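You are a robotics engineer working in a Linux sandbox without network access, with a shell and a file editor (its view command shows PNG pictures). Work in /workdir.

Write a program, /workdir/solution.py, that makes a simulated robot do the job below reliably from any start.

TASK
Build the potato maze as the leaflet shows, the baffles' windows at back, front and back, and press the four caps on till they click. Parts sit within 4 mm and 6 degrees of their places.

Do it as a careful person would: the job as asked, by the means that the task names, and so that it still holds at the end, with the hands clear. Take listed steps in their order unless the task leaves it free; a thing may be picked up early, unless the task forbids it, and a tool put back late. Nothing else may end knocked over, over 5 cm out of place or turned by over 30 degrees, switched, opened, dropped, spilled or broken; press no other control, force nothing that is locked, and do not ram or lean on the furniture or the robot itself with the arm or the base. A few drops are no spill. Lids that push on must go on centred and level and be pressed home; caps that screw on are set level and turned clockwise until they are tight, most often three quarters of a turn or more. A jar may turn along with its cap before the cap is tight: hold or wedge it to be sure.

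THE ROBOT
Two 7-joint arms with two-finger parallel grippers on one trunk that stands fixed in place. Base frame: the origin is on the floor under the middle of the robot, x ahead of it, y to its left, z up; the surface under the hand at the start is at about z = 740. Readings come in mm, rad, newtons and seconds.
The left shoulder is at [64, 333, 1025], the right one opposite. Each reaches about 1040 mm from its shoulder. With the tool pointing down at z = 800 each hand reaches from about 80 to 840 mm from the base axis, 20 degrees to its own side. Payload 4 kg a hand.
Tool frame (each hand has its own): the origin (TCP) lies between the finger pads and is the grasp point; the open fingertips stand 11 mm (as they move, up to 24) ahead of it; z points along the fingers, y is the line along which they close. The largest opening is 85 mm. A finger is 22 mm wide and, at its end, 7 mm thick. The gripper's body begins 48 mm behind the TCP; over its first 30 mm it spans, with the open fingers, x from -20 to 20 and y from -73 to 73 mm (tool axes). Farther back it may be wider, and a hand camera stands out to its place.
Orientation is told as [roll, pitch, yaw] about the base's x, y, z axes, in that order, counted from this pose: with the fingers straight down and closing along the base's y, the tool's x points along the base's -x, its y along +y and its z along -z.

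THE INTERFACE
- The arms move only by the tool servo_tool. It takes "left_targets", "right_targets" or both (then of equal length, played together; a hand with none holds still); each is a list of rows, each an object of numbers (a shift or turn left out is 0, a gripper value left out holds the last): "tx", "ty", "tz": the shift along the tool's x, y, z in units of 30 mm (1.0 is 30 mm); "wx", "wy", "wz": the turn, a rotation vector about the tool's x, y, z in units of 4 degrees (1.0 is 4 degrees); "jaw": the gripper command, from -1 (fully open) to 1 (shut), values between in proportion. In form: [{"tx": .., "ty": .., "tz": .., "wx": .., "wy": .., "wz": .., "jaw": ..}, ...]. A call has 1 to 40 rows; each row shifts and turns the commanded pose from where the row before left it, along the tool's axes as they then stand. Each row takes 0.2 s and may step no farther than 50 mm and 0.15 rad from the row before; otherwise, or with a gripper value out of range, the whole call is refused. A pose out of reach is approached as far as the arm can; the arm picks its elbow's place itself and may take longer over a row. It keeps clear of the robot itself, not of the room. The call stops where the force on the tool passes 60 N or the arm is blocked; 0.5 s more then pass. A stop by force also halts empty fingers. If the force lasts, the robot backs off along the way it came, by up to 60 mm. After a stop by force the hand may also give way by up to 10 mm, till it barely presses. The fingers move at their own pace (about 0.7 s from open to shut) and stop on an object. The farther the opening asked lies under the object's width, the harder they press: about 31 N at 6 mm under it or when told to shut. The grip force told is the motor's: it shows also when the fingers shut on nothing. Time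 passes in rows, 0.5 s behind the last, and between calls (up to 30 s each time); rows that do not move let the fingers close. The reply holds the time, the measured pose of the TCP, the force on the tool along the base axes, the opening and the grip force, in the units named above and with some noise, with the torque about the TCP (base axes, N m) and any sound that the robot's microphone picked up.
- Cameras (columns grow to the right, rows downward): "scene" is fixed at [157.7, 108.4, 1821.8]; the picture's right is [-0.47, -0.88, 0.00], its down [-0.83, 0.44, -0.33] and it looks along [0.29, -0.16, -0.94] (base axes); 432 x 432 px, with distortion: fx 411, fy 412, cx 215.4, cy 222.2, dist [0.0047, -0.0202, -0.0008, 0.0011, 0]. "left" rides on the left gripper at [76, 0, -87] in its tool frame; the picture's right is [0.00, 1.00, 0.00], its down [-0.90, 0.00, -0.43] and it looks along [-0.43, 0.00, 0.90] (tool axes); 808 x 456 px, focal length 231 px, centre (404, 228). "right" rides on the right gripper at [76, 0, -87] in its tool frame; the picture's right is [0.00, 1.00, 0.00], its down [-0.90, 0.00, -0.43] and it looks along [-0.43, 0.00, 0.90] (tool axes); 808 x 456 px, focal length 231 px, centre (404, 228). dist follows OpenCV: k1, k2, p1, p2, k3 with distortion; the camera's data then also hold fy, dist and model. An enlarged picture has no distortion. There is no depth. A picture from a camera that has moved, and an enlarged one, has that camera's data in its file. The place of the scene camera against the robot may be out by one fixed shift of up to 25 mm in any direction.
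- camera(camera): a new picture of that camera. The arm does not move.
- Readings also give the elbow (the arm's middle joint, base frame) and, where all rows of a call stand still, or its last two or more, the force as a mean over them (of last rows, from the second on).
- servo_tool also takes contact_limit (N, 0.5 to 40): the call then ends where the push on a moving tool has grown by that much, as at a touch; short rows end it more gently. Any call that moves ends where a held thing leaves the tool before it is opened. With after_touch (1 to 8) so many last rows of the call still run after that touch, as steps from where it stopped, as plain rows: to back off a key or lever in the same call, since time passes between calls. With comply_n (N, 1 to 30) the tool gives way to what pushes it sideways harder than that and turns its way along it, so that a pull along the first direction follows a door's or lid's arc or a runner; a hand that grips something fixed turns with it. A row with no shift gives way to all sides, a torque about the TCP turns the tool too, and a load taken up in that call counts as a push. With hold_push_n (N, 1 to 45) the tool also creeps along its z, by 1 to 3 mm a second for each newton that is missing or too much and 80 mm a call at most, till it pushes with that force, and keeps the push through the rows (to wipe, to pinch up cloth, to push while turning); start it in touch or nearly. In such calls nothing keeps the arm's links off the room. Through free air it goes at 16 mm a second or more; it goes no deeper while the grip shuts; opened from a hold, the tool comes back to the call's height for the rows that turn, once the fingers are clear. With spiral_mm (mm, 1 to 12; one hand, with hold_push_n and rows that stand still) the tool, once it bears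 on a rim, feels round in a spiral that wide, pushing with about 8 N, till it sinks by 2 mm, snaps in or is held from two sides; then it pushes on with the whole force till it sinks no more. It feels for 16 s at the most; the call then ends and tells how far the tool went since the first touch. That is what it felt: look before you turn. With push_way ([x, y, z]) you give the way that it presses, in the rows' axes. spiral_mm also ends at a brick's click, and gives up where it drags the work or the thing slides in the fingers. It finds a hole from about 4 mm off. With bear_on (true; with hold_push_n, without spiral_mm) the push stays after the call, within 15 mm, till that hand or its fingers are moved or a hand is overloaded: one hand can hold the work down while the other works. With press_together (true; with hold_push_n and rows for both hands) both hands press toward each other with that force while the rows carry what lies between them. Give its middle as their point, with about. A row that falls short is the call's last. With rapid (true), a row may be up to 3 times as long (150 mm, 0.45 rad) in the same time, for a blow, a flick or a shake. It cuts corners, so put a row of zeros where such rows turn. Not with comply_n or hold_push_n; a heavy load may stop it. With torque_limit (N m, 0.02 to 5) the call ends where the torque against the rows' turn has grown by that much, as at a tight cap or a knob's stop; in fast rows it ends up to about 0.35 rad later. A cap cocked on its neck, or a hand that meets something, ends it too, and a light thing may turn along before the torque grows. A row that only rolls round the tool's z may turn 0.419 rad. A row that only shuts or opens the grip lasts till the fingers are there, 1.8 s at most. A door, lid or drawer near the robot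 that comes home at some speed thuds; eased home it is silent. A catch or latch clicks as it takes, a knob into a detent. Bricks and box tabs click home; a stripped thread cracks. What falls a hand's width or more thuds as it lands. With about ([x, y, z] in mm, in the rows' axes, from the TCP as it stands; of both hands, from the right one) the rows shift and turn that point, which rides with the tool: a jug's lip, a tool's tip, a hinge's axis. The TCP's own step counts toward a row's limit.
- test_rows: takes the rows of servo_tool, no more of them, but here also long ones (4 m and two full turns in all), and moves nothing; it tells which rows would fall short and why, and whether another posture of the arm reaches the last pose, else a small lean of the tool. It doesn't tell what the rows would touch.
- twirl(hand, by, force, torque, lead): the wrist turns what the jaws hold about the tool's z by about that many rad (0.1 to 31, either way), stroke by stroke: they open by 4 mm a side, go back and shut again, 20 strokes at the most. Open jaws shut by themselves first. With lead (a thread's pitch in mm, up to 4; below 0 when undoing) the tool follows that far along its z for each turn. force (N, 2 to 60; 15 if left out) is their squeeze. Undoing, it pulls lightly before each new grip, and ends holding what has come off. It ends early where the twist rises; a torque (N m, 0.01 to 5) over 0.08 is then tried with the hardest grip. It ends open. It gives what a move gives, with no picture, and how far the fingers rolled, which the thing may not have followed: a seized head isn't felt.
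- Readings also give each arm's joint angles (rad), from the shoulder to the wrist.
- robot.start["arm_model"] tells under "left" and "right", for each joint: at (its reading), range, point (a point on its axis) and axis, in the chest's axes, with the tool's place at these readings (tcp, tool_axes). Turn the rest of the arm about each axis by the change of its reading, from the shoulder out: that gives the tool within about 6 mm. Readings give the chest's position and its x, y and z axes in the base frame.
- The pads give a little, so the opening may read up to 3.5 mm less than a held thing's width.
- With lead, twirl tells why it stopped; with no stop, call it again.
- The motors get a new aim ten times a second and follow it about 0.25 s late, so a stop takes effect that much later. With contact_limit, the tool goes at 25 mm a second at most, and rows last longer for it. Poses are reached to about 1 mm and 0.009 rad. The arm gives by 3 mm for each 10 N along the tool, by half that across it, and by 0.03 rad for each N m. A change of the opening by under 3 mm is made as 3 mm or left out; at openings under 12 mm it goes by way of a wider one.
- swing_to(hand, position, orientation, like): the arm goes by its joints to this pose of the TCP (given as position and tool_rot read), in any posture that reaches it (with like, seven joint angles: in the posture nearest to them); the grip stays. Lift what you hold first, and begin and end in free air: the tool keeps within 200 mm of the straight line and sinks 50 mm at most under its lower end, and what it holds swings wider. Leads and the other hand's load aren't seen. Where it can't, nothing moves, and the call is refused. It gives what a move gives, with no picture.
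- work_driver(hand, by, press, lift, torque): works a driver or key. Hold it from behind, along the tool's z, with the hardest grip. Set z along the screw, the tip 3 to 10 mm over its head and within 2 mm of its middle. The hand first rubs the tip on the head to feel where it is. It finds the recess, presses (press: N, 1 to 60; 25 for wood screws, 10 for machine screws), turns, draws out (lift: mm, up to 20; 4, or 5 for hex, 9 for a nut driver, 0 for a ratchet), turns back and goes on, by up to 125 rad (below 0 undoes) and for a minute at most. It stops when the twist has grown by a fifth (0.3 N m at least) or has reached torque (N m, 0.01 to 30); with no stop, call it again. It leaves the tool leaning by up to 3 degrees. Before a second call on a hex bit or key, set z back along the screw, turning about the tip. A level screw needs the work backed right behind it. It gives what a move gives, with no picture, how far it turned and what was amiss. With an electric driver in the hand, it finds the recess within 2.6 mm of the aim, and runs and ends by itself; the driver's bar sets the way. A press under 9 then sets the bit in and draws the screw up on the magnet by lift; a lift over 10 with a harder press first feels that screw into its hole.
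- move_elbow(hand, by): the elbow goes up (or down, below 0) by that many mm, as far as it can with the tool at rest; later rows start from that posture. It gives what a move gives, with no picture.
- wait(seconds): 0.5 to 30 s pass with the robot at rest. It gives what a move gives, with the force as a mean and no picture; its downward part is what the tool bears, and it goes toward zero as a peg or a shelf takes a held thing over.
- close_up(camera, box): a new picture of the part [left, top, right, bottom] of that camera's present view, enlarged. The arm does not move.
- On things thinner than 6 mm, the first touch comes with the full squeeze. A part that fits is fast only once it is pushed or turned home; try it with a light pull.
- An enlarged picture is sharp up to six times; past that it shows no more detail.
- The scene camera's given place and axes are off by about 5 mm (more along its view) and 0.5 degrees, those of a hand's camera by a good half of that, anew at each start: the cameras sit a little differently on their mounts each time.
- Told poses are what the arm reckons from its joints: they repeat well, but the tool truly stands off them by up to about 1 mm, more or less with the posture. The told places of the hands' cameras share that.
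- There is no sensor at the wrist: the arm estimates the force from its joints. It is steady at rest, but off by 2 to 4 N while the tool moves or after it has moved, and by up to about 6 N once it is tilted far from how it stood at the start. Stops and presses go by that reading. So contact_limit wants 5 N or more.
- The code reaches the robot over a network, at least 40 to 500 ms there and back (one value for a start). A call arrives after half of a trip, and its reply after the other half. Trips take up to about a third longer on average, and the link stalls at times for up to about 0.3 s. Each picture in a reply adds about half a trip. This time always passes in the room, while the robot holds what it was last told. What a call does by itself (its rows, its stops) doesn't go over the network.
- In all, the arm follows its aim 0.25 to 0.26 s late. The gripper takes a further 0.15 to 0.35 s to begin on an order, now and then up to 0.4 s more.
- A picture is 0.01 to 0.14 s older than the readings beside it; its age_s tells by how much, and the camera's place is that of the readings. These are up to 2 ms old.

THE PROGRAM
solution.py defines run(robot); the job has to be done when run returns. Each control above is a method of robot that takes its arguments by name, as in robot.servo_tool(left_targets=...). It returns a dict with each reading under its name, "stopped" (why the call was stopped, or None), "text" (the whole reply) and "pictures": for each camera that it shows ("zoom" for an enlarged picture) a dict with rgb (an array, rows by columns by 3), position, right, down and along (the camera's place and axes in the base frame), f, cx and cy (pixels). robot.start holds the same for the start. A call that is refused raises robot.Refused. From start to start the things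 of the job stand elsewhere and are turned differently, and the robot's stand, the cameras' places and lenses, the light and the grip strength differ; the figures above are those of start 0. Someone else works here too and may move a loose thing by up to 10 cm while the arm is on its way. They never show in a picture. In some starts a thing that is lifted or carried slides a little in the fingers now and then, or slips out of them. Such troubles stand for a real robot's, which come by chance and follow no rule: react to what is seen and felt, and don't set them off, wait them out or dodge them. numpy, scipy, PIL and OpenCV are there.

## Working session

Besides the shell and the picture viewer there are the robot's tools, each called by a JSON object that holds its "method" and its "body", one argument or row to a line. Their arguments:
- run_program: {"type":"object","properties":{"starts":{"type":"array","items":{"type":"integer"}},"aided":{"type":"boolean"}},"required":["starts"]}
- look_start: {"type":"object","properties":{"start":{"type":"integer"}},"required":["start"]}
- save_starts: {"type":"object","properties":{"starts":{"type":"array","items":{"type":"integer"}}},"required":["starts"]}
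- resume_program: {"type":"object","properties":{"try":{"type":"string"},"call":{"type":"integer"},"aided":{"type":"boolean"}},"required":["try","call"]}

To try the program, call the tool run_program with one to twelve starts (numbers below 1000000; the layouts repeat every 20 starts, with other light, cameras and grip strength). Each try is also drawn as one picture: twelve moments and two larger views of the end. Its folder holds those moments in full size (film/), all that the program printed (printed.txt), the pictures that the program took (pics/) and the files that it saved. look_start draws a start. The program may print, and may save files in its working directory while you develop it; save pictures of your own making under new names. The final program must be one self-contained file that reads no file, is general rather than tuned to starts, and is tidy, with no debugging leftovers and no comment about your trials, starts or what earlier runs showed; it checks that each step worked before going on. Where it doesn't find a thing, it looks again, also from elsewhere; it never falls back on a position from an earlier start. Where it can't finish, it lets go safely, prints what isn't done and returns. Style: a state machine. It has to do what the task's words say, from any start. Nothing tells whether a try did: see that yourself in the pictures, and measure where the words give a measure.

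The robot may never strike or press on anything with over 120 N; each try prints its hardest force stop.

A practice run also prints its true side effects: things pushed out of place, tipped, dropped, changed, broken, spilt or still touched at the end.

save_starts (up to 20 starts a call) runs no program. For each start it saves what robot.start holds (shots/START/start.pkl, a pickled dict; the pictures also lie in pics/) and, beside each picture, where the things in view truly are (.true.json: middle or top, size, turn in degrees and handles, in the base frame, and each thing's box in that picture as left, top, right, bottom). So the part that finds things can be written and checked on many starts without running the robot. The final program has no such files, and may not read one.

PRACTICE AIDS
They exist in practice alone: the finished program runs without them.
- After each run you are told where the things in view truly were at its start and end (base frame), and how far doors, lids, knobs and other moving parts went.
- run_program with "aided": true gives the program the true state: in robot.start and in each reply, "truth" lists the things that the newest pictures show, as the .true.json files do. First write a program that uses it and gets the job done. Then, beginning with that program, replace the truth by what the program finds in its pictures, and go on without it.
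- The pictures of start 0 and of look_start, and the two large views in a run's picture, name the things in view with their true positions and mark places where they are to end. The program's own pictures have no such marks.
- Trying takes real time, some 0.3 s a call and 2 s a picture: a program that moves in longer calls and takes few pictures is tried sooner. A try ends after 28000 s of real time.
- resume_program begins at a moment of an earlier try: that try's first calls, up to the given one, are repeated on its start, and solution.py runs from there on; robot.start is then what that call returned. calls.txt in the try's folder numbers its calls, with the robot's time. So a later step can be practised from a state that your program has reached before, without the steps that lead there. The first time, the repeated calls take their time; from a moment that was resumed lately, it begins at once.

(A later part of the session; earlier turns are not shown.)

{"method": "run_program", "body": {
  "starts": [23,47,50,60,62,63,66,68,69,71,72,75],
  "aided": true
}}

```text
start 23: the program ran to its end; ended at 817 s after 519 calls; force stops 0; side effects: none; picture: runs/019_start23/film.png
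truly, at the start (base frame, mm): maze base middle [456.0, 10.0, 752.0], turned 110.0 degrees; window wall middle [422.0, 354.0, 791.0], turned -86.0 degrees; black baffle middle [461.0, 357.0, 798.0], turned -86.0 degrees; black baffle middle [501.0, 359.0, 798.0], turned -86.0 degrees; black baffle middle [541.0, 362.0, 798.0], turned -86.0 degrees; short wall middle [581.0, 365.0, 791.0], turned -86.0 degrees; clear pane middle [621.0, 367.0, 791.0], turned -86.0 degrees; long wall middle [661.0, 370.0, 791.0], turned -86.0 degrees; corner post middle [493.0, -237.0, 811.0], turned -84.0 degrees; corner post middle [499.0, -291.0, 811.0], turned -84.0 degrees; corner post middle [505.0, -344.0, 811.0], turned -84.0 degrees; corner post middle [511.0, -398.0, 811.0], turned -84.0 degrees; clay pot middle [413.0, -241.0, 762.0], turned -84.0 degrees; seed potato middle [421.0, -314.0, 772.0], turned -84.0 degrees; maze lid middle [611.0, -306.0, 757.0], turned -84.0 degrees; post cap middle [454.0, -368.0, 752.0], turned 96.0 degrees
truly, at the end (base frame, mm): maze base middle [457.0, 10.0, 752.0], turned 110.0 degrees; window wall middle [421.0, 109.0, 808.0], turned 20.0 degrees; black baffle middle [463.0, -6.0, 801.0], turned -160.0 degrees; black baffle middle [448.0, 35.0, 801.0], turned 20.0 degrees; black baffle middle [434.0, 73.0, 801.0], turned -160.0 degrees; short wall middle [494.0, -88.0, 808.0], turned -160.0 degrees; clear pane middle [504.0, 27.0, 809.0], turned -70.0 degrees; long wall middle [410.0, -8.0, 809.0], turned -70.0 degrees; corner post middle [446.0, -106.0, 809.0], turned -160.0 degrees; corner post middle [374.0, 92.0, 809.0], turned -70.0 degrees; corner post middle [467.0, 126.0, 809.0], turned -70.0 degrees; corner post middle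 [540.0, -71.0, 809.0], turned 20.0 degrees; clay pot middle [478.0, -46.0, 776.0], turned -70.0 degrees; seed potato middle [477.0, -48.0, 812.0], turned -95.0 degrees; maze lid middle [456.0, 10.0, 867.0], turned -70.0 degrees; post cap middle [446.0, -106.0, 868.0], turned -169.0 degrees
[#263 take] Setback: the left hand did not get where it should: stopped in row 10 (left hand): the held thing left the tool; the commanded pose is now the measured one.
[#267 approach] Setback: the short wall is not where it was.
[#272 approach] Setback: the short wall is not where it was.
[#276 approach] Setback: the short wall is not where it was.
[#281 approach] Setback: the short wall is not where it was.
[#286 approach] Setback: the short wall is not where it was.
The potato maze is built.
calls 519 clock 817 real 1092

start 47: the program ran to its end; ended at 817 s after 492 calls; force stops 0; side effects: none; picture: runs/019_start47/film.png
truly, at the start (base frame, mm): maze base middle [454.0, 59.0, 752.0], turned -14.0 degrees; window wall middle [375.0, 364.0, 791.0], turned -99.0 degrees; black baffle middle [414.0, 358.0, 798.0], turned -99.0 degrees; black baffle middle [454.0, 352.0, 798.0], turned -99.0 degrees; black baffle middle [493.0, 345.0, 798.0], turned -99.0 degrees; short wall middle [533.0, 339.0, 791.0], turned -99.0 degrees; clear pane middle [572.0, 332.0, 791.0], turned -99.0 degrees; long wall middle [612.0, 326.0, 791.0], turned -99.0 degrees; corner post middle [437.0, -151.0, 811.0], turned -86.0 degrees; corner post middle [441.0, -205.0, 811.0], turned -86.0 degrees; corner post middle [444.0, -259.0, 811.0], turned -86.0 degrees; corner post middle [448.0, -313.0, 811.0], turned -86.0 degrees; clay pot middle [357.0, -153.0,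 762.0], turned -86.0 degrees; seed potato middle [362.0, -225.0, 772.0], turned -86.0 degrees; maze lid middle [552.0, -225.0, 757.0], turned -86.0 degrees; post cap middle [393.0, -280.0, 752.0], turned 94.0 degrees
truly, at the end (base frame, mm): maze base middle [454.0, 59.0, 752.0], turned -14.0 degrees; window wall middle [557.0, 35.0, 808.0], turned 76.0 degrees; black baffle middle [434.0, 64.0, 801.0], turned 76.0 degrees; black baffle middle [474.0, 54.0, 801.0], turned -104.0 degrees; black baffle middle [516.0, 44.0, 801.0], turned 76.0 degrees; short wall middle [352.0, 83.0, 808.0], turned 76.0 degrees; clear pane middle [443.0, 10.0, 809.0], turned 166.0 degrees; long wall middle [467.0, 108.0, 809.0], turned 166.0 degrees; corner post middle [364.0, 133.0, 809.0], turned 166.0 degrees; corner post middle [568.0, 83.0, 809.0], turned -14.0 degrees; corner post middle [545.0, -14.0, 809.0], turned -14.0 degrees; corner post middle [341.0, 35.0, 809.0], turned -104.0 degrees; clay pot middle [396.0, 73.0, 776.0], turned -100.0 degrees; seed potato middle [396.0, 74.0, 812.0], turned -131.0 degrees; maze lid middle [454.0, 59.0, 868.0], turned -14.0 degrees; post cap middle [364.0, 133.0, 868.0], turned 125.0 degrees
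[#371 take] Setback: the cap 2 has gone from under the hand.
The potato maze is built.
calls 492 clock 816 real 1070

start 50: the program ran to its end; ended at 861 s after 492 calls; force stops 0; side effects: none; picture: runs/019_start50/film.png
truly, at the start (base frame, mm): maze base middle [444.0, 53.0, 752.0], turned 106.0 degrees; window wall middle [295.0, 332.0, 791.0], turned -81.0 degrees; black baffle middle [334.0, 338.0, 798.0], turned -81.0 degrees; black baffle middle [374.0, 344.0, 798.0], turned -81.0 degrees; black baffle middle [413.0, 350.0, 798.0], turned -81.0 degrees; short wall middle [453.0, 357.0, 791.0], turned -81.0 degrees; clear pane middle [493.0, 363.0, 791.0], turned -81.0 degrees; long wall middle [532.0, 369.0, 791.0], turned -81.0 degrees; corner post middle [367.0, -187.0, 811.0], turned -87.0 degrees; corner post middle [370.0, -241.0, 811.0], turned -87.0 degrees; corner post middle [373.0, -295.0, 811.0], turned -87.0 degrees; corner post middle [376.0, -349.0, 811.0], turned -87.0 degrees; clay pot middle [287.0, -188.0, 762.0], turned -87.0 degrees; seed potato middle [291.0, -261.0, 772.0], turned -87.0 degrees; maze lid middle [481.0, -262.0, 757.0], turned -87.0 degrees; post cap middle [321.0, -316.0, 752.0], turned 93.0 degrees
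truly, at the end (base frame, mm): maze base middle [444.0, 53.0, 752.0], turned 106.0 degrees; black baffle middle [449.0, 35.0, 801.0], turned -164.0 degrees; black baffle middle [440.0, 72.0, 801.0], turned 16.0 degrees; black baffle middle [428.0, 111.0, 801.0], turned -164.0 degrees; short wall middle [473.0, -48.0, 808.0], turned 15.0 degrees; clear pane middle [493.0, 65.0, 809.0], turned -74.0 degrees; long wall middle [396.0, 39.0, 809.0], turned -75.0 degrees; corner post middle [424.0, -62.0, 809.0], turned -75.0 degrees; corner post middle [368.0, 140.0, 809.0], turned 105.0 degrees; corner post middle [464.0, 167.0, 809.0], turned 106.0 degrees; corner post middle [521.0, -35.0, 809.0], turned 16.0 degrees; maze lid middle [443.0, 53.0, 867.0], turned -74.0 degrees; post cap middle [424.0, -62.0, 868.0], turned -176.0 degrees; post cap middle [368.0, 141.0, 868.0], turned 94.0 degrees; post cap middle [521.0, -35.0, 868.0], turned -161.0 degrees; post cap middle [464.0, 167.0, 868.0], turned -40.0 degrees
The potato maze is built.
calls 492 clock 861 real 1137

start 60: the program ran to its end; ended at 903 s after 486 calls; force stops 0; side effects: none; picture: runs/019_start60/film.png
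truly, at the start (base frame, mm): maze base middle [420.0, -50.0, 752.0], turned -162.0 degrees; window wall middle [348.0, 235.0, 791.0], turned -78.0 degrees; black baffle middle [387.0, 244.0, 798.0], turned -78.0 degrees; black baffle middle [426.0, 252.0, 798.0], turned -78.0 degrees; black baffle middle [466.0, 260.0, 798.0], turned -78.0 degrees; short wall middle [505.0, 269.0, 791.0], turned -78.0 degrees; clear pane middle [544.0, 277.0, 791.0], turned -78.0 degrees; long wall middle [583.0, 285.0, 791.0], turned -78.0 degrees; corner post middle [459.0, -303.0, 811.0], turned -97.0 degrees; corner post middle [453.0, -356.0, 811.0], turned -97.0 degrees; corner post middle [447.0, -410.0, 811.0], turned -97.0 degrees; corner post middle [440.0, -464.0, 811.0], turned -97.0 degrees; clay pot middle [380.0, -290.0, 762.0], turned -97.0 degrees; seed potato middle [372.0, -362.0, 772.0], turned -97.0 degrees; maze lid middle [559.0, -396.0, 757.0], turned -97.0 degrees; post cap middle [392.0, -422.0, 752.0], turned 83.0 degrees
truly, at the end (base frame, mm): maze base middle [420.0, -50.0, 752.0], turned -162.0 degrees; window wall middle [320.0, -82.0, 808.0], turned -73.0 degrees; black baffle middle [440.0, -44.0, 801.0], turned -72.0 degrees; black baffle middle [399.0, -57.0, 801.0], turned 108.0 degrees; black baffle middle [362.0, -68.0, 801.0], turned -72.0 degrees; short wall middle [521.0, -19.0, 808.0], turned -72.0 degrees; clear pane middle [406.0, -2.0, 809.0], turned 18.0 degrees; long wall middle [436.0, -97.0, 809.0], turned 18.0 degrees; corner post middle [535.0, -66.0, 809.0], turned -72.0 degrees; corner post middle [335.0, -129.0, 809.0], turned -162.0 degrees; corner post middle [305.0, -34.0, 809.0], turned 18.0 degrees; corner post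 middle [505.0, 30.0, 809.0], turned -162.0 degrees; clay pot middle [479.0, -31.0, 776.0], turned -63.0 degrees; seed potato middle [478.0, -30.0, 812.0], turned -79.0 degrees; maze lid middle [420.0, -51.0, 867.0], turned 18.0 degrees; post cap middle [335.0, -129.0, 868.0], turned 146.0 degrees
The potato maze is built.
calls 486 clock 903 real 1203

start 62: the program ran to its end; ended at 919 s after 572 calls; force stops 0; side effects: none; picture: runs/019_start62/film.png
truly, at the start (base frame, mm): maze base middle [486.0, 36.0, 752.0], turned -32.0 degrees; window wall middle [353.0, 292.0, 791.0], turned -72.0 degrees; black baffle middle [390.0, 305.0, 798.0], turned -72.0 degrees; black baffle middle [428.0, 317.0, 798.0], turned -72.0 degrees; black baffle middle [466.0, 330.0, 798.0], turned -72.0 degrees; short wall middle [504.0, 342.0, 791.0], turned -72.0 degrees; clear pane middle [542.0, 355.0, 791.0], turned -72.0 degrees; long wall middle [580.0, 368.0, 791.0], turned -72.0 degrees; corner post middle [424.0, -193.0, 811.0], turned -94.0 degrees; corner post middle [420.0, -246.0, 811.0], turned -94.0 degrees; corner post middle [416.0, -300.0, 811.0], turned -94.0 degrees; corner post middle [411.0, -354.0, 811.0], turned -94.0 degrees; clay pot middle [345.0, -182.0, 762.0], turned -94.0 degrees; seed potato middle [339.0, -255.0, 772.0], turned -94.0 degrees; maze lid middle [527.0, -282.0, 757.0], turned -94.0 degrees; post cap middle [361.0, -314.0, 752.0], turned 86.0 degrees
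truly, at the end (base frame, mm): maze base middle [486.0, 36.0, 752.0], turned -32.0 degrees; window wall middle [576.0, -19.0, 808.0], turned -121.0 degrees; black baffle middle [472.0, 45.0, 801.0], turned 58.0 degrees; black baffle middle [505.0, 23.0, 801.0], turned -122.0 degrees; black baffle middle [538.0, 4.0, 801.0], turned 58.0 degrees; short wall middle [396.0, 91.0, 808.0], turned -121.0 degrees; clear pane middle [460.0, -7.0, 809.0], turned -31.0 degrees; long wall middle [513.0, 78.0, 809.0], turned -31.0 degrees; corner post middle [423.0, 133.0, 809.0], turned 148.0 degrees; corner post middle [602.0, 23.0, 809.0], turned 148.0 degrees; corner post middle [370.0, 48.0, 809.0], turned -32.0 degrees; clay pot middle [434.0, 68.0, 776.0], turned -125.0 degrees; seed potato middle [430.0, 69.0, 812.0], turned -172.0 degrees; maze lid middle [486.0, 35.0, 867.0], turned -31.0 degrees; post cap middle [423.0, 133.0, 868.0], turned 40.0 degrees; post cap middle [602.0, 23.0, 868.0], turned -179.0 degrees
[#72 insert] Setback: the potato has not gone into its seat.
[#94 insert] Setback: the potato has not gone into its seat.
[#116 insert] Setback: the potato has not gone into its seat.
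[#139 insert] Setback: the potato has not gone into its seat.
The potato maze is built.
calls 572 clock 919 real 1219

start 63: the program ran to its end; ended at 747 s after 472 calls; force stops 0; side effects: none; picture: runs/019_start63/film.png
truly, at the start (base frame, mm): maze base middle [456.0, 10.0, 752.0], turned 110.0 degrees; window wall middle [422.0, 354.0, 791.0], turned -86.0 degrees; black baffle middle [461.0, 357.0, 798.0], turned -86.0 degrees; black baffle middle [501.0, 359.0, 798.0], turned -86.0 degrees; black baffle middle [541.0, 362.0, 798.0], turned -86.0 degrees; short wall middle [581.0, 365.0, 791.0], turned -86.0 degrees; clear pane middle [621.0, 367.0, 791.0], turned -86.0 degrees; long wall middle [661.0, 370.0, 791.0], turned -86.0 degrees; corner post middle [493.0, -237.0, 811.0], turned -84.0 degrees; corner post middle [499.0, -291.0, 811.0], turned -84.0 degrees; corner post middle [505.0, -344.0, 811.0], turned -84.0 degrees; corner post middle [511.0, -398.0, 811.0], turned -84.0 degrees; clay pot middle [413.0, -241.0, 762.0], turned -84.0 degrees; seed potato middle [421.0, -314.0, 772.0], turned -84.0 degrees; maze lid middle [611.0, -306.0, 757.0], turned -84.0 degrees; post cap middle [454.0, -368.0, 752.0], turned 96.0 degrees
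truly, at the end (base frame, mm): maze base middle [456.0, 10.0, 752.0], turned 110.0 degrees; window wall middle [421.0, 109.0, 808.0], turned 20.0 degrees; black baffle middle [464.0, -9.0, 801.0], turned -160.0 degrees; black baffle middle [449.0, 32.0, 801.0], turned 20.0 degrees; black baffle middle [435.0, 69.0, 801.0], turned -160.0 degrees; short wall middle [493.0, -88.0, 808.0], turned 20.0 degrees; clear pane middle [504.0, 27.0, 809.0], turned -70.0 degrees; long wall middle [410.0, -8.0, 809.0], turned -70.0 degrees; corner post middle [446.0, -106.0, 809.0], turned -160.0 degrees; corner post middle [373.0, 92.0, 809.0], turned -70.0 degrees; corner post middle [467.0, 126.0, 809.0], turned -70.0 degrees; corner post middle [539.0, -71.0, 809.0], turned 20.0 degrees; clay pot middle [477.0, -46.0, 776.0], turned -64.0 degrees; seed potato middle [477.0, -46.0, 812.0], turned -95.0 degrees; maze lid middle [456.0, 9.0, 867.0], turned -70.0 degrees; post cap middle [446.0, -106.0, 868.0], turned 131.0 degrees
The potato maze is built.
calls 472 clock 747 real 1024

start 66: the program ran to its end; ended at 214 s after 93 calls; force stops 0; side effects: none; picture: runs/019_start66/film.png
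truly, at the start (base frame, mm): maze base middle [428.0, 20.0, 752.0], turned 153.0 degrees; window wall middle [389.0, 364.0, 791.0], turned -70.0 degrees; black baffle middle [426.0, 378.0, 798.0], turned -70.0 degrees; black baffle middle [464.0, 391.0, 798.0], turned -70.0 degrees; black baffle middle [502.0, 405.0, 798.0], turned -70.0 degrees; short wall middle [540.0, 418.0, 791.0], turned -70.0 degrees; clear pane middle [577.0, 432.0, 791.0], turned -70.0 degrees; long wall middle [615.0, 445.0, 791.0], turned -70.0 degrees; corner post middle [444.0, -245.0, 811.0], turned -80.0 degrees; corner post middle [453.0, -298.0, 811.0], turned -80.0 degrees; corner post middle [463.0, -351.0, 811.0], turned -80.0 degrees; corner post middle [472.0, -404.0, 811.0], turned -80.0 degrees; clay pot middle [365.0, -255.0, 762.0], turned -80.0 degrees; seed potato middle [377.0, -327.0, 772.0], turned -80.0 degrees; maze lid middle [566.0, -305.0, 757.0], turned -80.0 degrees; post cap middle [414.0, -378.0, 752.0], turned 100.0 degrees
truly, at the end (base frame, mm): maze base middle [428.0, 20.0, 752.0], turned 153.0 degrees; window wall middle [389.0, 364.0, 791.0], turned -70.0 degrees; black baffle middle [426.0, 378.0, 798.0], turned -70.0 degrees; black baffle middle [464.0, 391.0, 798.0], turned -70.0 degrees; black baffle middle [502.0, 405.0, 798.0], turned -70.0 degrees; short wall middle [540.0, 418.0, 791.0], turned -70.0 degrees; clear pane middle [577.0, 432.0, 791.0], turned -70.0 degrees; long wall middle [615.0, 445.0, 791.0], turned -70.0 degrees; corner post middle [444.0, -245.0, 811.0], turned -80.0 degrees; corner post middle [453.0, -298.0, 811.0], turned -80.0 degrees; corner post middle [463.0, -351.0, 811.0], turned -80.0 degrees; corner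 post middle [472.0, -404.0, 811.0], turned -80.0 degrees; clay pot middle [365.0, -255.0, 762.0], turned -80.0 degrees; seed potato middle [377.0, -327.0, 772.0], turned -80.0 degrees; maze lid middle [566.0, -305.0, 757.0], turned -80.0 degrees; post cap middle [414.0, -378.0, 752.0], turned 100.0 degrees
[#20 calibrate] Setback: the right camera's views of the lid do not agree.
[#32 calibrate] Setback: the right camera's views of the lid do not agree.
[#44 calibrate] Setback: the right camera's views of the lid do not agree.
[#56 calibrate] Setback: the right camera's views of the lid do not agree.
[#68 calibrate] Setback: the right camera's views of the lid do not agree.
[#80 calibrate] Setback: the right camera's views of the lid do not agree.
[#92 calibrate] Setback: the right camera's views of the lid do not agree.
Not done: fit pot, fit potato, fit baffle 1, fit baffle 2, fit baffle 3, fit post 1, fit post 2, fit post 3, fit post 4, fit window wall, fit short wall, fit long wall, fit clear pane, fit lid, fit cap 1, fit cap 2, fit cap 3, fit cap 4.
calls 93 clock 214 real 198

start 68: the program ran to its end; ended at 1019 s after 493 calls; force stops 0; side effects: none; picture: runs/019_start68/film.png
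truly, at the start (base frame, mm): maze base middle [496.0, 55.0, 752.0], turned -4.0 degrees; window wall middle [463.0, 296.0, 791.0], turned -78.0 degrees; black baffle middle [502.0, 304.0, 798.0], turned -78.0 degrees; black baffle middle [541.0, 313.0, 798.0], turned -78.0 degrees; black baffle middle [580.0, 321.0, 798.0], turned -78.0 degrees; short wall middle [619.0, 329.0, 791.0], turned -78.0 degrees; clear pane middle [658.0, 337.0, 791.0], turned -78.0 degrees; long wall middle [698.0, 345.0, 791.0], turned -78.0 degrees; corner post middle [531.0, -165.0, 811.0], turned -88.0 degrees; corner post middle [533.0, -219.0, 811.0], turned -88.0 degrees; corner post middle [535.0, -273.0, 811.0], turned -88.0 degrees; corner post middle [537.0, -327.0, 811.0], turned -88.0 degrees; clay pot middle [451.0, -164.0, 762.0], turned -88.0 degrees; seed potato middle [454.0, -237.0, 772.0], turned -88.0 degrees; maze lid middle [644.0, -242.0, 757.0], turned -88.0 degrees; post cap middle [483.0, -293.0, 752.0], turned 92.0 degrees
truly, at the end (base frame, mm): maze base middle [496.0, 55.0, 752.0], turned -4.0 degrees; window wall middle [601.0, 48.0, 808.0], turned -94.0 degrees; black baffle middle [475.0, 56.0, 801.0], turned 86.0 degrees; black baffle middle [519.0, 54.0, 801.0], turned -94.0 degrees; black baffle middle [559.0, 50.0, 801.0], turned 86.0 degrees; short wall middle [391.0, 62.0, 808.0], turned -94.0 degrees; clear pane middle [493.0, 5.0, 809.0], turned -4.0 degrees; long wall middle [500.0, 105.0, 809.0], turned -4.0 degrees; corner post middle [395.0, 112.0, 809.0], turned 176.0 degrees; corner post middle [604.0, 98.0, 809.0], turned 176.0 degrees; corner post middle [597.0, -2.0, 809.0], turned 176.0 degrees; corner post middle [388.0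, 13.0, 809.0], turned -94.0 degrees; clay pot middle [436.0, 60.0, 776.0], turned -108.0 degrees; seed potato middle [435.0, 61.0, 812.0], turned -139.0 degrees; maze lid middle [496.0, 56.0, 867.0], turned -4.0 degrees; post cap middle [395.0, 112.0, 868.0], turned 133.0 degrees
The potato maze is built.
calls 493 clock 1019 real 1280

start 69: the program ran to its end; ended at 858 s after 492 calls; force stops 0; side effects: none; picture: runs/019_start69/film.png
truly, at the start (base frame, mm): maze base middle [452.0, 181.0, 752.0], turned -77.0 degrees; window wall middle [299.0, 497.0, 791.0], turned -93.0 degrees; black baffle middle [338.0, 495.0, 798.0], turned -93.0 degrees; black baffle middle [378.0, 492.0, 798.0], turned -93.0 degrees; black baffle middle [418.0, 490.0, 798.0], turned -93.0 degrees; short wall middle [458.0, 487.0, 791.0], turned -93.0 degrees; clear pane middle [498.0, 485.0, 791.0], turned -93.0 degrees; long wall middle [538.0, 483.0, 791.0], turned -93.0 degrees; corner post middle [399.0, -72.0, 811.0], turned -82.0 degrees; corner post middle [406.0, -126.0, 811.0], turned -82.0 degrees; corner post middle [413.0, -179.0, 811.0], turned -82.0 degrees; corner post middle [420.0, -233.0, 811.0], turned -82.0 degrees; clay pot middle [319.0, -79.0, 762.0], turned -82.0 degrees; seed potato middle [329.0, -151.0, 772.0], turned -82.0 degrees; maze lid middle [519.0, -138.0, 757.0], turned -82.0 degrees; post cap middle [363.0, -204.0, 752.0], turned 98.0 degrees
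truly, at the end (base frame, mm): maze base middle [452.0, 181.0, 752.0], turned -77.0 degrees; window wall middle [476.0, 80.0, 809.0], turned -167.0 degrees; black baffle middle [449.0, 196.0, 801.0], turned 13.0 degrees; black baffle middle [457.0, 161.0, 801.0], turned -167.0 degrees; black baffle middle [466.0, 121.0, 801.0], turned 13.0 degrees; short wall middle [430.0, 284.0, 809.0], turned -167.0 degrees; clear pane middle [404.0, 170.0, 809.0], turned 103.0 degrees; long wall middle [501.0, 193.0, 809.0], turned 103.0 degrees; corner post middle [478.0, 295.0, 809.0], turned -77.0 degrees; corner post middle [524.0, 91.0, 809.0], turned -77.0 degrees; corner post middle [427.0, 68.0, 809.0], turned -77.0 degrees; corner post middle [380.0, 272.0, 809.0], turned -167.0 degrees; clay pot middle [439.0, 240.0, 776.0], turned -9.0 degrees; seed potato middle [437.0, 243.0, 812.0], turned -25.0 degrees; maze lid middle [452.0, 181.0, 868.0], turned -77.0 degrees; post cap middle [380.0, 272.0, 868.0], turned 66.0 degrees
The potato maze is built.
calls 492 clock 858 real 1152

start 71: the program ran to its end; ended at 927 s after 482 calls; force stops 0; side effects: none; picture: runs/019_start71/film.png
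truly, at the start (base frame, mm): maze base middle [498.0, -23.0, 752.0], turned -66.0 degrees; window wall middle [459.0, 411.0, 791.0], turned -115.0 degrees; black baffle middle [495.0, 395.0, 798.0], turned -115.0 degrees; black baffle middle [532.0, 378.0, 798.0], turned -115.0 degrees; black baffle middle [568.0, 361.0, 798.0], turned -115.0 degrees; short wall middle [604.0, 345.0, 791.0], turned -115.0 degrees; clear pane middle [641.0, 328.0, 791.0], turned -115.0 degrees; long wall middle [677.0, 311.0, 791.0], turned -115.0 degrees; corner post middle [525.0, -315.0, 811.0], turned -91.0 degrees; corner post middle [524.0, -369.0, 811.0], turned -91.0 degrees; corner post middle [523.0, -423.0, 811.0], turned -91.0 degrees; corner post middle [521.0, -477.0, 811.0], turned -91.0 degrees; clay pot middle [446.0, -309.0, 762.0], turned -91.0 degrees; seed potato middle [444.0, -382.0, 772.0], turned -91.0 degrees; maze lid middle [633.0, -399.0, 757.0], turned -91.0 degrees; post cap middle [469.0, -439.0, 752.0], turned 89.0 degrees
truly, at the end (base frame, mm): maze base middle [498.0, -23.0, 752.0], turned -65.0 degrees; window wall middle [542.0, -118.0, 808.0], turned -156.0 degrees; black baffle middle [489.0, -4.0, 801.0], turned 25.0 degrees; black baffle middle [509.0, -45.0, 801.0], turned -155.0 degrees; black baffle middle [523.0, -79.0, 801.0], turned 25.0 degrees; short wall middle [455.0, 72.0, 808.0], turned -155.0 degrees; clear pane middle [453.0, -44.0, 809.0], turned 115.0 degrees; long wall middle [543.0, -3.0, 809.0], turned 115.0 degrees; corner post middle [500.0, 93.0, 809.0], turned 115.0 degrees; corner post middle [587.0, -98.0, 809.0], turned 115.0 degrees; corner post middle [496.0, -139.0, 809.0], turned 24.0 degrees; corner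 post middle [409.0, 51.0, 809.0], turned -65.0 degrees; clay pot middle [473.0, 32.0, 776.0], turned -142.0 degrees; seed potato middle [473.0, 31.0, 812.0], turned -20.0 degrees; maze lid middle [498.0, -24.0, 868.0], turned -65.0 degrees; post cap middle [410.0, 50.0, 868.0], turned 98.0 degrees
The potato maze is built.
calls 482 clock 927 real 1203

start 72: the program ran to its end; ended at 819 s after 475 calls; force stops 0; side effects: none; picture: runs/019_start72/film.png
truly, at the start (base frame, mm): maze base middle [475.0, 65.0, 752.0], turned 102.0 degrees; window wall middle [427.0, 352.0, 791.0], turned -85.0 degrees; black baffle middle [467.0, 356.0, 798.0], turned -85.0 degrees; black baffle middle [507.0, 359.0, 798.0], turned -85.0 degrees; black baffle middle [547.0, 363.0, 798.0], turned -85.0 degrees; short wall middle [587.0, 367.0, 791.0], turned -85.0 degrees; clear pane middle [627.0, 370.0, 791.0], turned -85.0 degrees; long wall middle [666.0, 374.0, 791.0], turned -85.0 degrees; corner post middle [468.0, -217.0, 811.0], turned -85.0 degrees; corner post middle [473.0, -271.0, 811.0], turned -85.0 degrees; corner post middle [477.0, -325.0, 811.0], turned -85.0 degrees; corner post middle [482.0, -378.0, 811.0], turned -85.0 degrees; clay pot middle [388.0, -220.0, 762.0], turned -85.0 degrees; seed potato middle [394.0, -292.0, 772.0], turned -85.0 degrees; maze lid middle [585.0, -288.0, 757.0], turned -85.0 degrees; post cap middle [426.0, -347.0, 752.0], turned 95.0 degrees
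truly, at the end (base frame, mm): maze base middle [476.0, 65.0, 752.0], turned 102.0 degrees; window wall middle [455.0, 168.0, 808.0], turned 12.0 degrees; black baffle middle [478.0, 51.0, 801.0], turned -168.0 degrees; black baffle middle [471.0, 87.0, 801.0], turned 12.0 degrees; black baffle middle [463.0, 125.0, 801.0], turned -168.0 degrees; short wall middle [498.0, -37.0, 808.0], turned 12.0 degrees; clear pane middle [524.0, 75.0, 809.0], turned -78.0 degrees; long wall middle [427.0, 55.0, 809.0], turned -78.0 degrees; corner post middle [448.0, -48.0, 809.0], turned -78.0 degrees; corner post middle [405.0, 158.0, 809.0], turned 102.0 degrees; corner post middle [503.0, 178.0, 809.0], turned 102.0 degrees; corner post middle [546.0, -27.0, 809.0], turned 12.0 degrees; clay pot middle [488.0, 6.0, 776.0], turned -58.0 degrees; seed potato middle [488.0, 6.0, 812.0], turned -92.0 degrees; maze lid middle [475.0, 65.0, 867.0], turned -78.0 degrees; post cap middle [448.0, -48.0, 868.0], turned -178.0 degrees
The potato maze is built.
calls 475 clock 818 real 1078

start 75: the program ran to its end; ended at 751 s after 478 calls; force stops 0; side effects: none; picture: runs/019_start75/film.png
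truly, at the start (base frame, mm): maze base middle [479.0, 44.0, 752.0], turned -59.0 degrees; window wall middle [379.0, 316.0, 791.0], turned -65.0 degrees; black baffle middle [415.0, 333.0, 798.0], turned -65.0 degrees; black baffle middle [452.0, 350.0, 798.0], turned -65.0 degrees; black baffle middle [488.0, 366.0, 798.0], turned -65.0 degrees; short wall middle [525.0, 383.0, 791.0], turned -65.0 degrees; clear pane middle [561.0, 400.0, 791.0], turned -65.0 degrees; long wall middle [598.0, 416.0, 791.0], turned -65.0 degrees; corner post middle [456.0, -209.0, 811.0], turned -92.0 degrees; corner post middle [453.0, -263.0, 811.0], turned -92.0 degrees; corner post middle [451.0, -317.0, 811.0], turned -92.0 degrees; corner post middle [449.0, -371.0, 811.0], turned -92.0 degrees; clay pot middle [376.0, -202.0, 762.0], turned -92.0 degrees; seed potato middle [373.0, -274.0, 772.0], turned -92.0 degrees; maze lid middle [562.0, -295.0, 757.0], turned -92.0 degrees; post cap middle [397.0, -333.0, 752.0], turned 88.0 degrees
truly, at the end (base frame, mm): maze base middle [479.0, 44.0, 752.0], turned -59.0 degrees; window wall middle [534.0, -45.0, 808.0], turned 31.0 degrees; black baffle middle [470.0, 59.0, 801.0], turned 31.0 degrees; black baffle middle [491.0, 24.0, 801.0], turned -149.0 degrees; black baffle middle [511.0, -8.0, 801.0], turned 31.0 degrees; short wall middle [425.0, 134.0, 809.0], turned 32.0 degrees; clear pane middle [437.0, 17.0, 809.0], turned -59.0 degrees; long wall middle [522.0, 69.0, 809.0], turned -58.0 degrees; corner post middle [467.0, 159.0, 809.0], turned 121.0 degrees; corner post middle [576.0, -20.0, 809.0], turned -59.0 degrees; corner post middle [491.0, -72.0, 809.0], turned -59.0 degrees; corner post middle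 [381.0, 108.0, 809.0], turned -59.0 degrees; clay pot middle [447.0, 96.0, 776.0], turned -136.0 degrees; seed potato middle [446.0, 96.0, 812.0], turned 180.0 degrees; maze lid middle [479.0, 43.0, 868.0], turned -59.0 degrees; post cap middle [467.0, 159.0, 868.0], turned 29.0 degrees
The potato maze is built.
calls 478 clock 751 real 1025
```

```bash
cd /workdir; grep -v "^  #" runs/019_start66/log.txt | head -42 | cut -c1-200
```

```text
== survey pot #0 t0 real0
    search base [0] r350 [(0.67, 433.0, 24.0, 153), (0.39, 433.0, 24.0, -27), (0.37, 391.0, 45.0, -27), (0.31, 439.0, 36.0, 156), (0.3, 442.0, 36.0, 144), (0.29, 424.0, 6.0, 153)]
    fit base [0] s5.0 -> 0.93 d[ 0.31  0.01 -1.69][-0.02 -0.01 -0.42] TRUTH d[ 4.6  3.6 -1.7] dyaw -0.4 tilt 0 
    fit base [0] s5.0 -> 0.65 d[-0.44 -0.01 -1.79][ 0.02 -0.02 -0.4 ] TRUTH d[ 4.4  3.7 -1.8] dyaw 179.6 tilt 0 
    fit base [0] s5.0 -> 0.52 d[ 0.48  1.5  -0.26][ 0.    0.02 -0.57] TRUTH d[-36.1  25.6  -0.3] dyaw 179.4 tilt 0 
    fit base [0] s5.0 -> 0.37 d[-0.36  3.41 -0.49][-0.   -0.01  1.86] TRUTH d[ 9.8 12.2 -0.5] dyaw 4.9 tilt 0 
    fit base [0] s5.0 -> 0.36 d[ 2.64  1.11 -0.79][ 0.   -0.02  0.81] TRUTH d[11.  16.2 -0.8] dyaw -8.2 tilt 0 
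    fit base [0] s5.0 -> 0.53 d[ 0.65 -0.02 -1.41][ 0.   -0.01 -0.33] TRUTH d[ -4.7 -14.2  -1.4] dyaw -0.3 tilt 0 
    search rack [0] r350 [(0.47, 505.0, 405.0, -69), (0.32, 499.0, 423.0, -69), (0.29, 511.0, 387.0, -69), (0.26, 430.0, 378.0, 111), (0.25, 469.0, 393.0, -69), (0.24, 544.0, 420.0, -72)]
    fit rack [0] s5.0 -> 0.98 d[-1.27  5.55 -0.05][ 0.03 -0.06 -1.44]  
    fit rack [0] s5.0 -> 0.52 d[-0.08  4.79  0.92][-0.05  0.02 -1.44]  
    fit rack [0] s5.0 -> 0.58 d[-4.77  5.6   0.78][-0.08  0.01 -1.44]  
    fit rack [0] s5.0 -> 0.45 d[ 1.29 -5.21  0.27][ 0.03  0.1  -1.3 ]  
    fit rack [0] s5.0 -> 0.60 d[-0.57  3.64 -0.1 ][-0.03 -0.06 -1.34]  
    fit rack [0] s5.0 -> 0.83 d[-0.32  3.66  0.23][ 0.05 -0.09  1.58]  
    search lid [0] r350 [(0.24, 514.0, -249.0, 9), (0.23, 562.0, -258.0, 99), (0.2, 559.0, -240.0, 99), (0.18, 592.0, -237.0, 9), (0.16, 556.0, -219.0, 99), (0.15, 514.0, -237.0, 15)]
    search lid [0] r350 [(0.51, 569.0, -302.0, 99), (0.36, 569.0, -290.0, 102), (0.31, 572.0, -326.0, 99), (0.22, 557.0, -299.0, 108), (0.22, 563.0, -272.0, 102), (0.21, 506.0, -314.0, 99)]
    fit lid [0] s5.0 -> 0.74 d[1.42 2.6  3.9 ][-0.02  0.1   0.87] TRUTH d[0.5 3.9 4.4] dyaw -0.1 tilt 0 
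    fit lid [0] s5.0 -> 0.62 d[-9.59  3.13  0.71][-0.06 -0.03 -1.67] TRUTH d[2.2 4.9 1.2] dyaw 0.3 tilt 0 
    fit lid [0] s5.0 -> 0.45 d[ 4.98 -0.23  0.92][-0.06 -0.02  0.93] TRUTH d[  5.7 -16.2   1.4] dyaw -0.1 tilt 0 
== calibrate pot #0 t0 real11
    search base [5] r40 [(0.65, 431.0, 26.0, 153), (0.39, 431.0, 26.0, -27), (0.29, 421.0, 6.0, 153), (0.28, 439.0, 42.0, 153), (0.28, 393.0, 52.0, -27), (0.24, 467.0, 6.0, 153)]
    fit base [5] s5.0 -> 0.95 d[-0.1   1.08 -1.57][-0.04 -0.02 -0.42] TRUTH d[ 2.1  4.6 -1.6] dyaw -0.4 tilt 0 
    fit base [5] s5.0 -> 0.68 d[-0.07 -1.08 -1.65][ 0.03 -0.07 -0.41] TRUTH d[ 2.   4.7 -1.7] dyaw 179.6 tilt 0 
    fit base [5] s5.0 -> 0.50 d[ 0.28 -1.13 -1.45][ 0.   -0.08 -0.43] TRUTH d[ -7.2 -13.2  -1.4] dyaw -0.4 tilt 0 
    fit base [5] s5.0 -> 0.46 d[-0.37 -1.07 -1.62][ 0.   -0.05 -0.44] TRUTH d[11.4 22.4 -1.6] dyaw -0.4 tilt 0 
    fit base [5] s5.0 -> 0.55 d[-0.28 -6.13 -0.49][-0.02  0.01 -0.5 ] TRUTH d[-38.5  26.3  -0.5] dyaw 179.5 tilt 0 
    fit base [5] s5.0 -> 0.40 d[ 0.17 -0.42 -0.65][-0.01 -0.01 -0.51] TRUTH d[ 38.6 -13.9  -0.6] dyaw -0.5 tilt 0 
    fit base [5] s3.0 -> 0.95 d[-0.    0.   -1.57][-0.04 -0.02 -0.  ] TRUTH d[ 2.1  4.6 -1.6] dyaw -0.4 tilt 0 
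    search base [7] r40 [(0.75, 424.0, 25.0, 153), (0.43, 424.0, 25.0, -27), (0.33, 432.0, 37.0, 150), (0.32, 420.0, 13.0, 156), (0.26, 460.0, 7.0, 153), (0.25, 390.0, 59.0, -27)]
    fit base [7] s5.0 -> 0.95 d[-0.06  0.14 -1.08][-0.03 -0.05 -0.39] TRUTH d[-3.9  4.5 -1.1] dyaw -0.4 tilt 0 
    fit base [7] s5.0 -> 0.66 d[-0.08 -0.13 -1.1 ][ 0.02 -0.01 -0.38] TRUTH d[-4.   4.5 -1.1] dyaw 179.6 tilt 0 
    fit base [7] s5.0 -> 0.45 d[ 1.29 -4.06 -0.46][-0.06  0.04  1.88] TRUTH d[ 5.1 20.8 -0.5] dyaw -1.1 tilt 0 
    fit base [7] s5.0 -> 0.33 d[-1.01 -4.02 -0.59][-0.01 -0.01  1.09] TRUTH d[-5.3 -4.1 -0.6] dyaw 4.1 tilt 0 
    fit base [7] s5.0 -> 0.41 d[-1.    0.34 -0.33][ 0.    0.02 -0.3 ] TRUTH d[ 32.9 -14.1  -0.3] dyaw -0.3 tilt 0 
    fit base [7] s5.0 -> 0.34 d[ 0.13 -0.01 -0.2 ][-0.01 -0.   -0.25] TRUTH d[-37.7  38.5  -0.2] dyaw 179.8 tilt 0 
    fit base [7] s3.0 -> 0.95 d[ 0.   -0.   -1.09][-0.03 -0.05 -0.  ] TRUTH d[-3.9  4.5 -1.1] dyaw -0.4 tilt 0 
    search base [9] r40 [(0.56, 422.0, 18.0, 153), (0.31, 422.0, 18.0, -27), (0.29, 414.0, 0.0, 153), (0.27, 384.0, 42.0, -30), (0.26, 430.0, 30.0, 150), (0.25, 386.0, 36.0, 153)]
    fit base [9] s5.0 -> 0.95 d[-0.69  0.54 -1.63][ 0.02 -0.1  -0.38] TRUTH d[-5.5 -2.3 -1.6] dyaw -0.4 tilt 0 
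    fit base [9] s5.0 -> 0.60 d[ 0.53 -0.51 -1.55][-0.02 -0.02 -0.37] TRUTH d[-5.6 -2.2 -1.5] dyaw 179.6 tilt 0 
    fit base [9] s5.0 -> 0.48 d[ 0.41  0.96 -1.3 ][ 0.01 -0.03 -0.4 ] TRUTH d[-14.7 -20.2  -1.3] dyaw -0.4 tilt 0 
    fit base [9] s5.0 -> 0.49 d[-0.11 -3.51 -0.36][-0.    0.01  2.38] TRUTH d[-45.7  19.5  -0.4] dyaw 179.4 tilt 0 
```

```bash
cd /workdir && awk '/== approach potato/{f=1} f{print} /SETBACK/{if(f)exit}' runs/019_start62/log.txt | sed -E 's/ q\[.*\] ey-?[0-9]+//' | cut -c1-170
```

```text
== approach potato #42 t87 real102
    plan right lean 0 twist 74 spare 441
  #43 t91 r 13r  p[ 359.9 -248.3  917.1] F[-1.1  0.2  1.6] w56.4  
    fit potato [44] s1.5 -> 0.73 d[ 0.4  -0.32 -0.  ][0. 0. 0.] TRUTH d[-0.9  0.1 -0.5] dyaw 0.0 tilt 0 
    search potato [44] r130 [(0.62, 338.0, -257.0, 0), (0.29, 340.0, -245.0, 0), (0.28, 412.0, -305.0, 0), (0.24, 280.0, -219.0, 0), (0.16, 246.0, -277.0, 0), (0.15, 280.
    fit potato [44] s5.0 -> 0.67 d[ 0.51  1.56 -0.01][0. 0. 0.] TRUTH d[-0.8  0.  -0.5] dyaw 0.0 tilt 0 
== take potato #44 t91 real106
    plan right lean 0 twist 74 spare 441
  #45 t92 r 1r  p[ 337.7 -254.5  917.6] F[ 0.5 -0.6  1.2] w56.4  
  #46 t96 r 5r {'contact_limit': 9} p[ 338.2 -254.6  831.4] F[-1.2 -0.3  1. ] w56.4  
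    fit potato [47] s1.5 -> 0.67 d[-0.07 -0.78 -0.01][0. 0. 0.] TRUTH d[-1.  -0.7 -0.5] dyaw 0.0 tilt 0 
    fit potato [44, 47] s1.5 -> 0.65 d[ 0.21  0.53 -0.01][0. 0. 0.] TRUTH d[-0.8 -0.1 -0.5] dyaw 0.0 tilt 0 
  #48 t99 r 3r {'contact_limit': 9} p[ 338.1 -254.6  782.3] F[-2.3 -2.5  2.5] w56.4  
  #49 t100 r 1r  p[ 338.2 -254.5  782.2] F[-2.3 -2.1  3.1] w36.9  
    fit potato [50] s1.5 -> 0.68 d[ 0.06  0.12 -0.01][0.01 0.   0.  ] TRUTH d[ 0.1 -0.2 -0.5] dyaw 0.0 tilt 0 
  #51 t104 r 12r  p[ 337.8 -255.   940.2] F[-1.3 -0.8  0. ] w36.9  
== align potato #51 t104 real118
  #52 t107 r 13r  p[449.7   0.5 940. ] F[-1.2 -0.4  0. ] w36.9  
    fit base [53] s1.5 -> 0.97 d[-0.02  0.08  0.04][0.   0.   0.04] TRUTH d[-1.5  0.6  0. ] dyaw 0.5 tilt 0 
    fit potato [54] s0.5 -> 0.72 d[0.   0.03 1.7 ][-0.01 -0.01  0.  ] TRUTH d[-1.   0.5  1. ] dyaw 0.0 tilt 0 
    fit potato [54] s0.5 -> 0.51 d[-0.05 -0.19  2.06][-0.01  0.   -0.  ] TRUTH d[-1.   0.3 -5.7] dyaw 0.0 tilt 0 
    fit potato [54] s0.5 -> 0.48 d[ 0.06 -0.15  0.12][-0.01 -0.02  0.  ] TRUTH d[ -0.9   0.4 -14.6] dyaw 0.0 tilt 0 
    fit potato [54] s0.5 -> 0.55 d[-0.16 -0.05  2.97][-0.01  0.04 -0.  ] TRUTH d[ -1.2   0.4 -18.8] dyaw 0.0 tilt 0 
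    fit potato [54] s0.5 -> 0.21 d[ 0.05  0.06 -1.16][ 0.01 -0.01 -0.  ] TRUTH d[ -1.    0.6 -29.9] dyaw 0.0 tilt 0 
    fit potato [54] s4.0 -> 0.76 d[0.45 0.07 2.2 ][-0.   -0.83  0.  ] TRUTH d[-0.6  0.7  1.5] dyaw 0.0 tilt 0 
== insert potato #54 t107 real124
  #55 t108 r 2r  p[433.8  68.5 939.1] F[-1.7 -0.4  1.1] w36.9  
  #56 t113 r 5r {'contact_limit': 9} p[433.5  68.2 842.6] F[ 0.7 -1.3  0.7] w36.9  
    fit potato [57] s0.5 -> 0.62 d[-0.08 -0.01  0.74][0.   0.01 0.  ] TRUTH d[-1.3  0.2  2.3] dyaw 0.0 tilt 0 
    fit potato [57] s0.5 -> 0.63 d[-0.12 -0.01  1.65][-0.    0.02 -0.  ] TRUTH d[-1.3  0.2 -3.8] dyaw 0.0 tilt 0 
    fit potato [57] s0.5 -> 0.62 d[-0.05 -0.18  0.61][-0.01  0.01 -0.  ] TRUTH d[ -1.2   0.  -11.8] dyaw 0.0 tilt 0 
    fit potato [57] s0.5 -> 0.57 d[-0.03 -0.12  1.27][-0.01  0.01 -0.  ] TRUTH d[ -1.2   0.1 -18.2] dyaw 0.0 tilt 0 
    fit potato [57] s0.5 -> 0.28 d[-0.04  0.13  0.66][0.01 0.01 0.  ] TRUTH d[ -1.3   0.3 -25.8] dyaw 0.0 tilt 0 
    fit potato [57] s4.0 -> 0.78 d[ 3.44 -0.04  4.13][ 0.01 -0.03 -0.  ] TRUTH d[2.1 1.  5.7] dyaw 0.0 tilt 0 
    fit base [57] s0.5 -> 0.93 d[-0.01  0.02  0.02][0.   0.   0.02] TRUTH d[-1.5  0.6  0.1] dyaw 0.6 tilt 0 
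  #58 t114 r 1r {'contact_limit': 8} p[429.9  67.6 830.8] F[-1.3  0.8  0.6] w36.9  
  #59 t117 r 11r {'contact_limit': 7} p[430.4  67.6 822.5] F[-0.6 -1.2  0.2] w36.9 stopped in row 10 (right hand): the force on the tool change 
  #60 t118 r 1r  p[430.2  67.1 830.1] F[-1.5 -0.6 -0.7] w36.9  
  #61 t118 r 1r {'contact_limit': 8} p[430.8  68.8 830. ] F[-1.2 -0.4  0.9] w36.9  
  #62 t120 r 10r {'contact_limit': 7} p[431.1  68.4 822.3] F[-0.3 -0.2  2.3] w36.9 stopped in row 8 (right hand): the force on the tool changed 
  #63 t122 r 2r  p[430.6  68.  830.1] F[-2.7 -1.  -0.2] w36.9  
  #64 t122 r 1r {'contact_limit': 8} p[430.1  66.5 830.8] F[-2.1 -1.1 -0.6] w36.9  
  #65 t125 r 11r {'contact_limit': 7} p[429.4  66.5 822.4] F[ 1.3 -1.6  1.2] w36.9 stopped in row 9 (right hand): the force on the tool changed 
  #66 t126 r 2r  p[429.2  66.6 830.4] F[-0.9  0.4 -1.3] w36.9  
  #67 t126 r 1r {'contact_limit': 8} p[431.6  66.7 830.1] F[-1.2  0.   0.5] w36.9  
  #68 t129 r 10r {'contact_limit': 7} p[430.9  66.8 822.4] F[-1.  -2.4  0.2] w36.9 stopped in row 8 (right hand): the force on the tool changed 
  #69 t130 r 2r  p[430.5  66.6 829.9] F[-1.7 -0.9  1.1] w36.9  
  #70 t131 r 1r {'contact_limit': 8} p[428.5  67.9 830.9] F[-0.2 -0.4  0.2] w36.9  
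  #71 t133 r 11r {'contact_limit': 7} p[429.3  68.6 822.5] F[-2.1 -1.7  0.5] w36.9 stopped in row 9 (right hand): the force on the tool changed 
  #72 t134 r 1r  p[429.9  68.6 830.8] F[-1.5  0.2  1.2] w36.9  
!! SETBACK the potato has not gone into its seat
```

```bash
cd /workdir && awk '/#262 |#261 /{f=1} f{print} /== align short/{if(f)exit}' runs/019_start23/log.txt | sed -E 's/ q\[.*\] ey-?[0-9]+//' | grep -v "^  #2[789]" | cut -c1-170
```

```text
  #261 t452 l 1r  p[583.2 365.1 825.1] F[ 0.6  1.2 -0.5] w4.1  
    fit short wall [262] s0.7 -> 0.86 d[-0.48 -0.15  0.05][ 0.1  -0.06  0.02] TRUTH d[ 0.4 -0.4 -0.9] dyaw 0.4 tilt 0 
  #263 t454 l 12r  p[583.  365.4 927.6] F[ 1.   0.7 -0.3] w0.0 stopped in row 10 (left hand): the held thing left the tool; 
!! SETBACK the left hand did not get where it should: stopped in row 10 (left hand): the held thing left the tool; the commanded pose is now the measured one
== recover short wall #263 t454 real589
  #264 t456 l 6r  p[ 485.6  292.6 1000.4] F[ 0.   0.7 -1.1] w0.0  
    fit rack [265] s1.5 -> 0.95 d[0.16 0.33 0.06][ 0.  0. -0.]  
== approach short wall #265 t456 real592
    plan left lean 0 twist 90 spare 201
  #266 t458 l 5r  p[508.  360.7 917.4] F[ 0.5  0.6 -0.2] w21.8  
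    fit rack [267] s1.5 -> 0.92 d[-0.64 -0.04  0.24][ 0.  0. -0.]  
    fit short wall [267] s0.7 -> 0.39 d[-0.17  0.11  0.01][-5.   -0.02  0.12] TRUTH d[-1.8  0.9  0.5] dyaw -0.3 tilt 6 
!! SETBACK the short wall is not where it was
== recover short wall #267 t458 real594
  #268 t459 l 2r  p[507.9 360.3 918. ] F[ 0.4  0.6 -0.2] w21.8  
  #269 t461 l 5r  p[ 486.1  293.1 1000.3] F[ 1.1  1.5 -0.6] w21.8  
    fit rack [270] s1.5 -> 0.99 d[ 0.79 -0.28  0.02][0.   0.   0.01]  
== approach short wall #270 t461 real598
    plan left lean 0 twist 90 spare 202
    fit rack [272] s1.5 -> 0.92 d[-0.49  0.06 -0.03][ 0.    0.   -0.02]  
    fit short wall [272] s0.7 -> 0.39 d[-0.02  0.08  0.02][-4.88 -0.01  0.1 ] TRUTH d[-2.1  0.4  0.2] dyaw -0.3 tilt 6 
!! SETBACK the short wall is not where it was
== recover short wall #272 t463 real604
    fit rack [274] s1.5 -> 0.99 d[0.37 0.07 0.05][0.   0.   0.03]  
== approach short wall #274 t465 real607
    plan left lean 0 twist 90 spare 201
    fit rack [276] s1.5 -> 0.99 d[-0.58  0.03  0.03][ 0.    0.   -0.02]  
    fit short wall [276] s0.7 -> 0.48 d[-0.8   0.17 -0.01][-4.82 -0.03  0.13] TRUTH d[-2.   1.4  0.3] dyaw -0.3 tilt 6 
!! SETBACK the short wall is not where it was
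== recover short wall #276 t466 real609
    fit rack [279] s1.5 -> 0.99 d[0.66 0.18 0.04][ 0.  0. -0.]  
== approach short wall #279 t469 real613
    plan left lean 0 twist 90 spare 201
    fit rack [281] s1.5 -> 0.99 d[-0.43  0.09  0.18][ 0.    0.   -0.03]  
    fit short wall [281] s0.7 -> 0.50 d[-0.69  0.17  0.01][-4.83 -0.02  0.14] TRUTH d[-1.7  1.1  0.4] dyaw -0.3 tilt 6 
!! SETBACK the short wall is not where it was
== recover short wall #281 t471 real616
    fit rack [284] s1.5 -> 0.99 d[ 0.21 -0.29  0.04][0.   0.   0.05]  
== approach short wall #284 t474 real619
    plan left lean 0 twist 90 spare 201
    fit rack [286] s1.5 -> 0.99 d[-0.45 -0.03  0.16][ 0.    0.   -0.02]  
    fit short wall [286] s0.7 -> 0.50 d[-0.56  0.17  0.03][-4.82 -0.02  0.13] TRUTH d[-2.   1.2  0.4] dyaw -0.3 tilt 6 
!! SETBACK the short wall is not where it was
== recover short wall #286 t476 real622
    fit rack [289] s1.5 -> 0.99 d[0.57 0.01 0.03][0. 0. 0.]  
== approach short wall #289 t479 real625
    plan left lean 0 twist 90 spare 201
    fit rack [291] s1.5 -> 0.99 d[-0.56  0.11  0.26][0. 0. 0.]  
    fit short wall [291] s0.7 -> 0.52 d[-0.48  0.15  0.04][-4.85 -0.02  0.13] TRUTH d[-1.9  1.1  0.5] dyaw -0.3 tilt 6 
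== take short wall #291 t481 real628
    plan left lean 0 twist 90 spare 201
    fit short wall [294] s0.7 -> 0.77 d[ 0.2  -0.16 -0.14][-2.56  0.03 -0.02] TRUTH d[-0.1  1.   0.3] dyaw -0.3 tilt 6 
    fit short wall [291, 294] s0.7 -> 0.79 d[-0.16 -0.12  0.22][-0.12 -0.01  0.07] TRUTH d[-0.1  1.1  0.5] dyaw -0.2 tilt 6 
    fit short wall [297] s0.7 -> 0.92 d[-1.2   0.22  0.09][-0.05 -0.2  -0.04] TRUTH d[-0.  -0.2 -0.2] dyaw -0.3 tilt 0 
== align short wall #298 t492 real643
```

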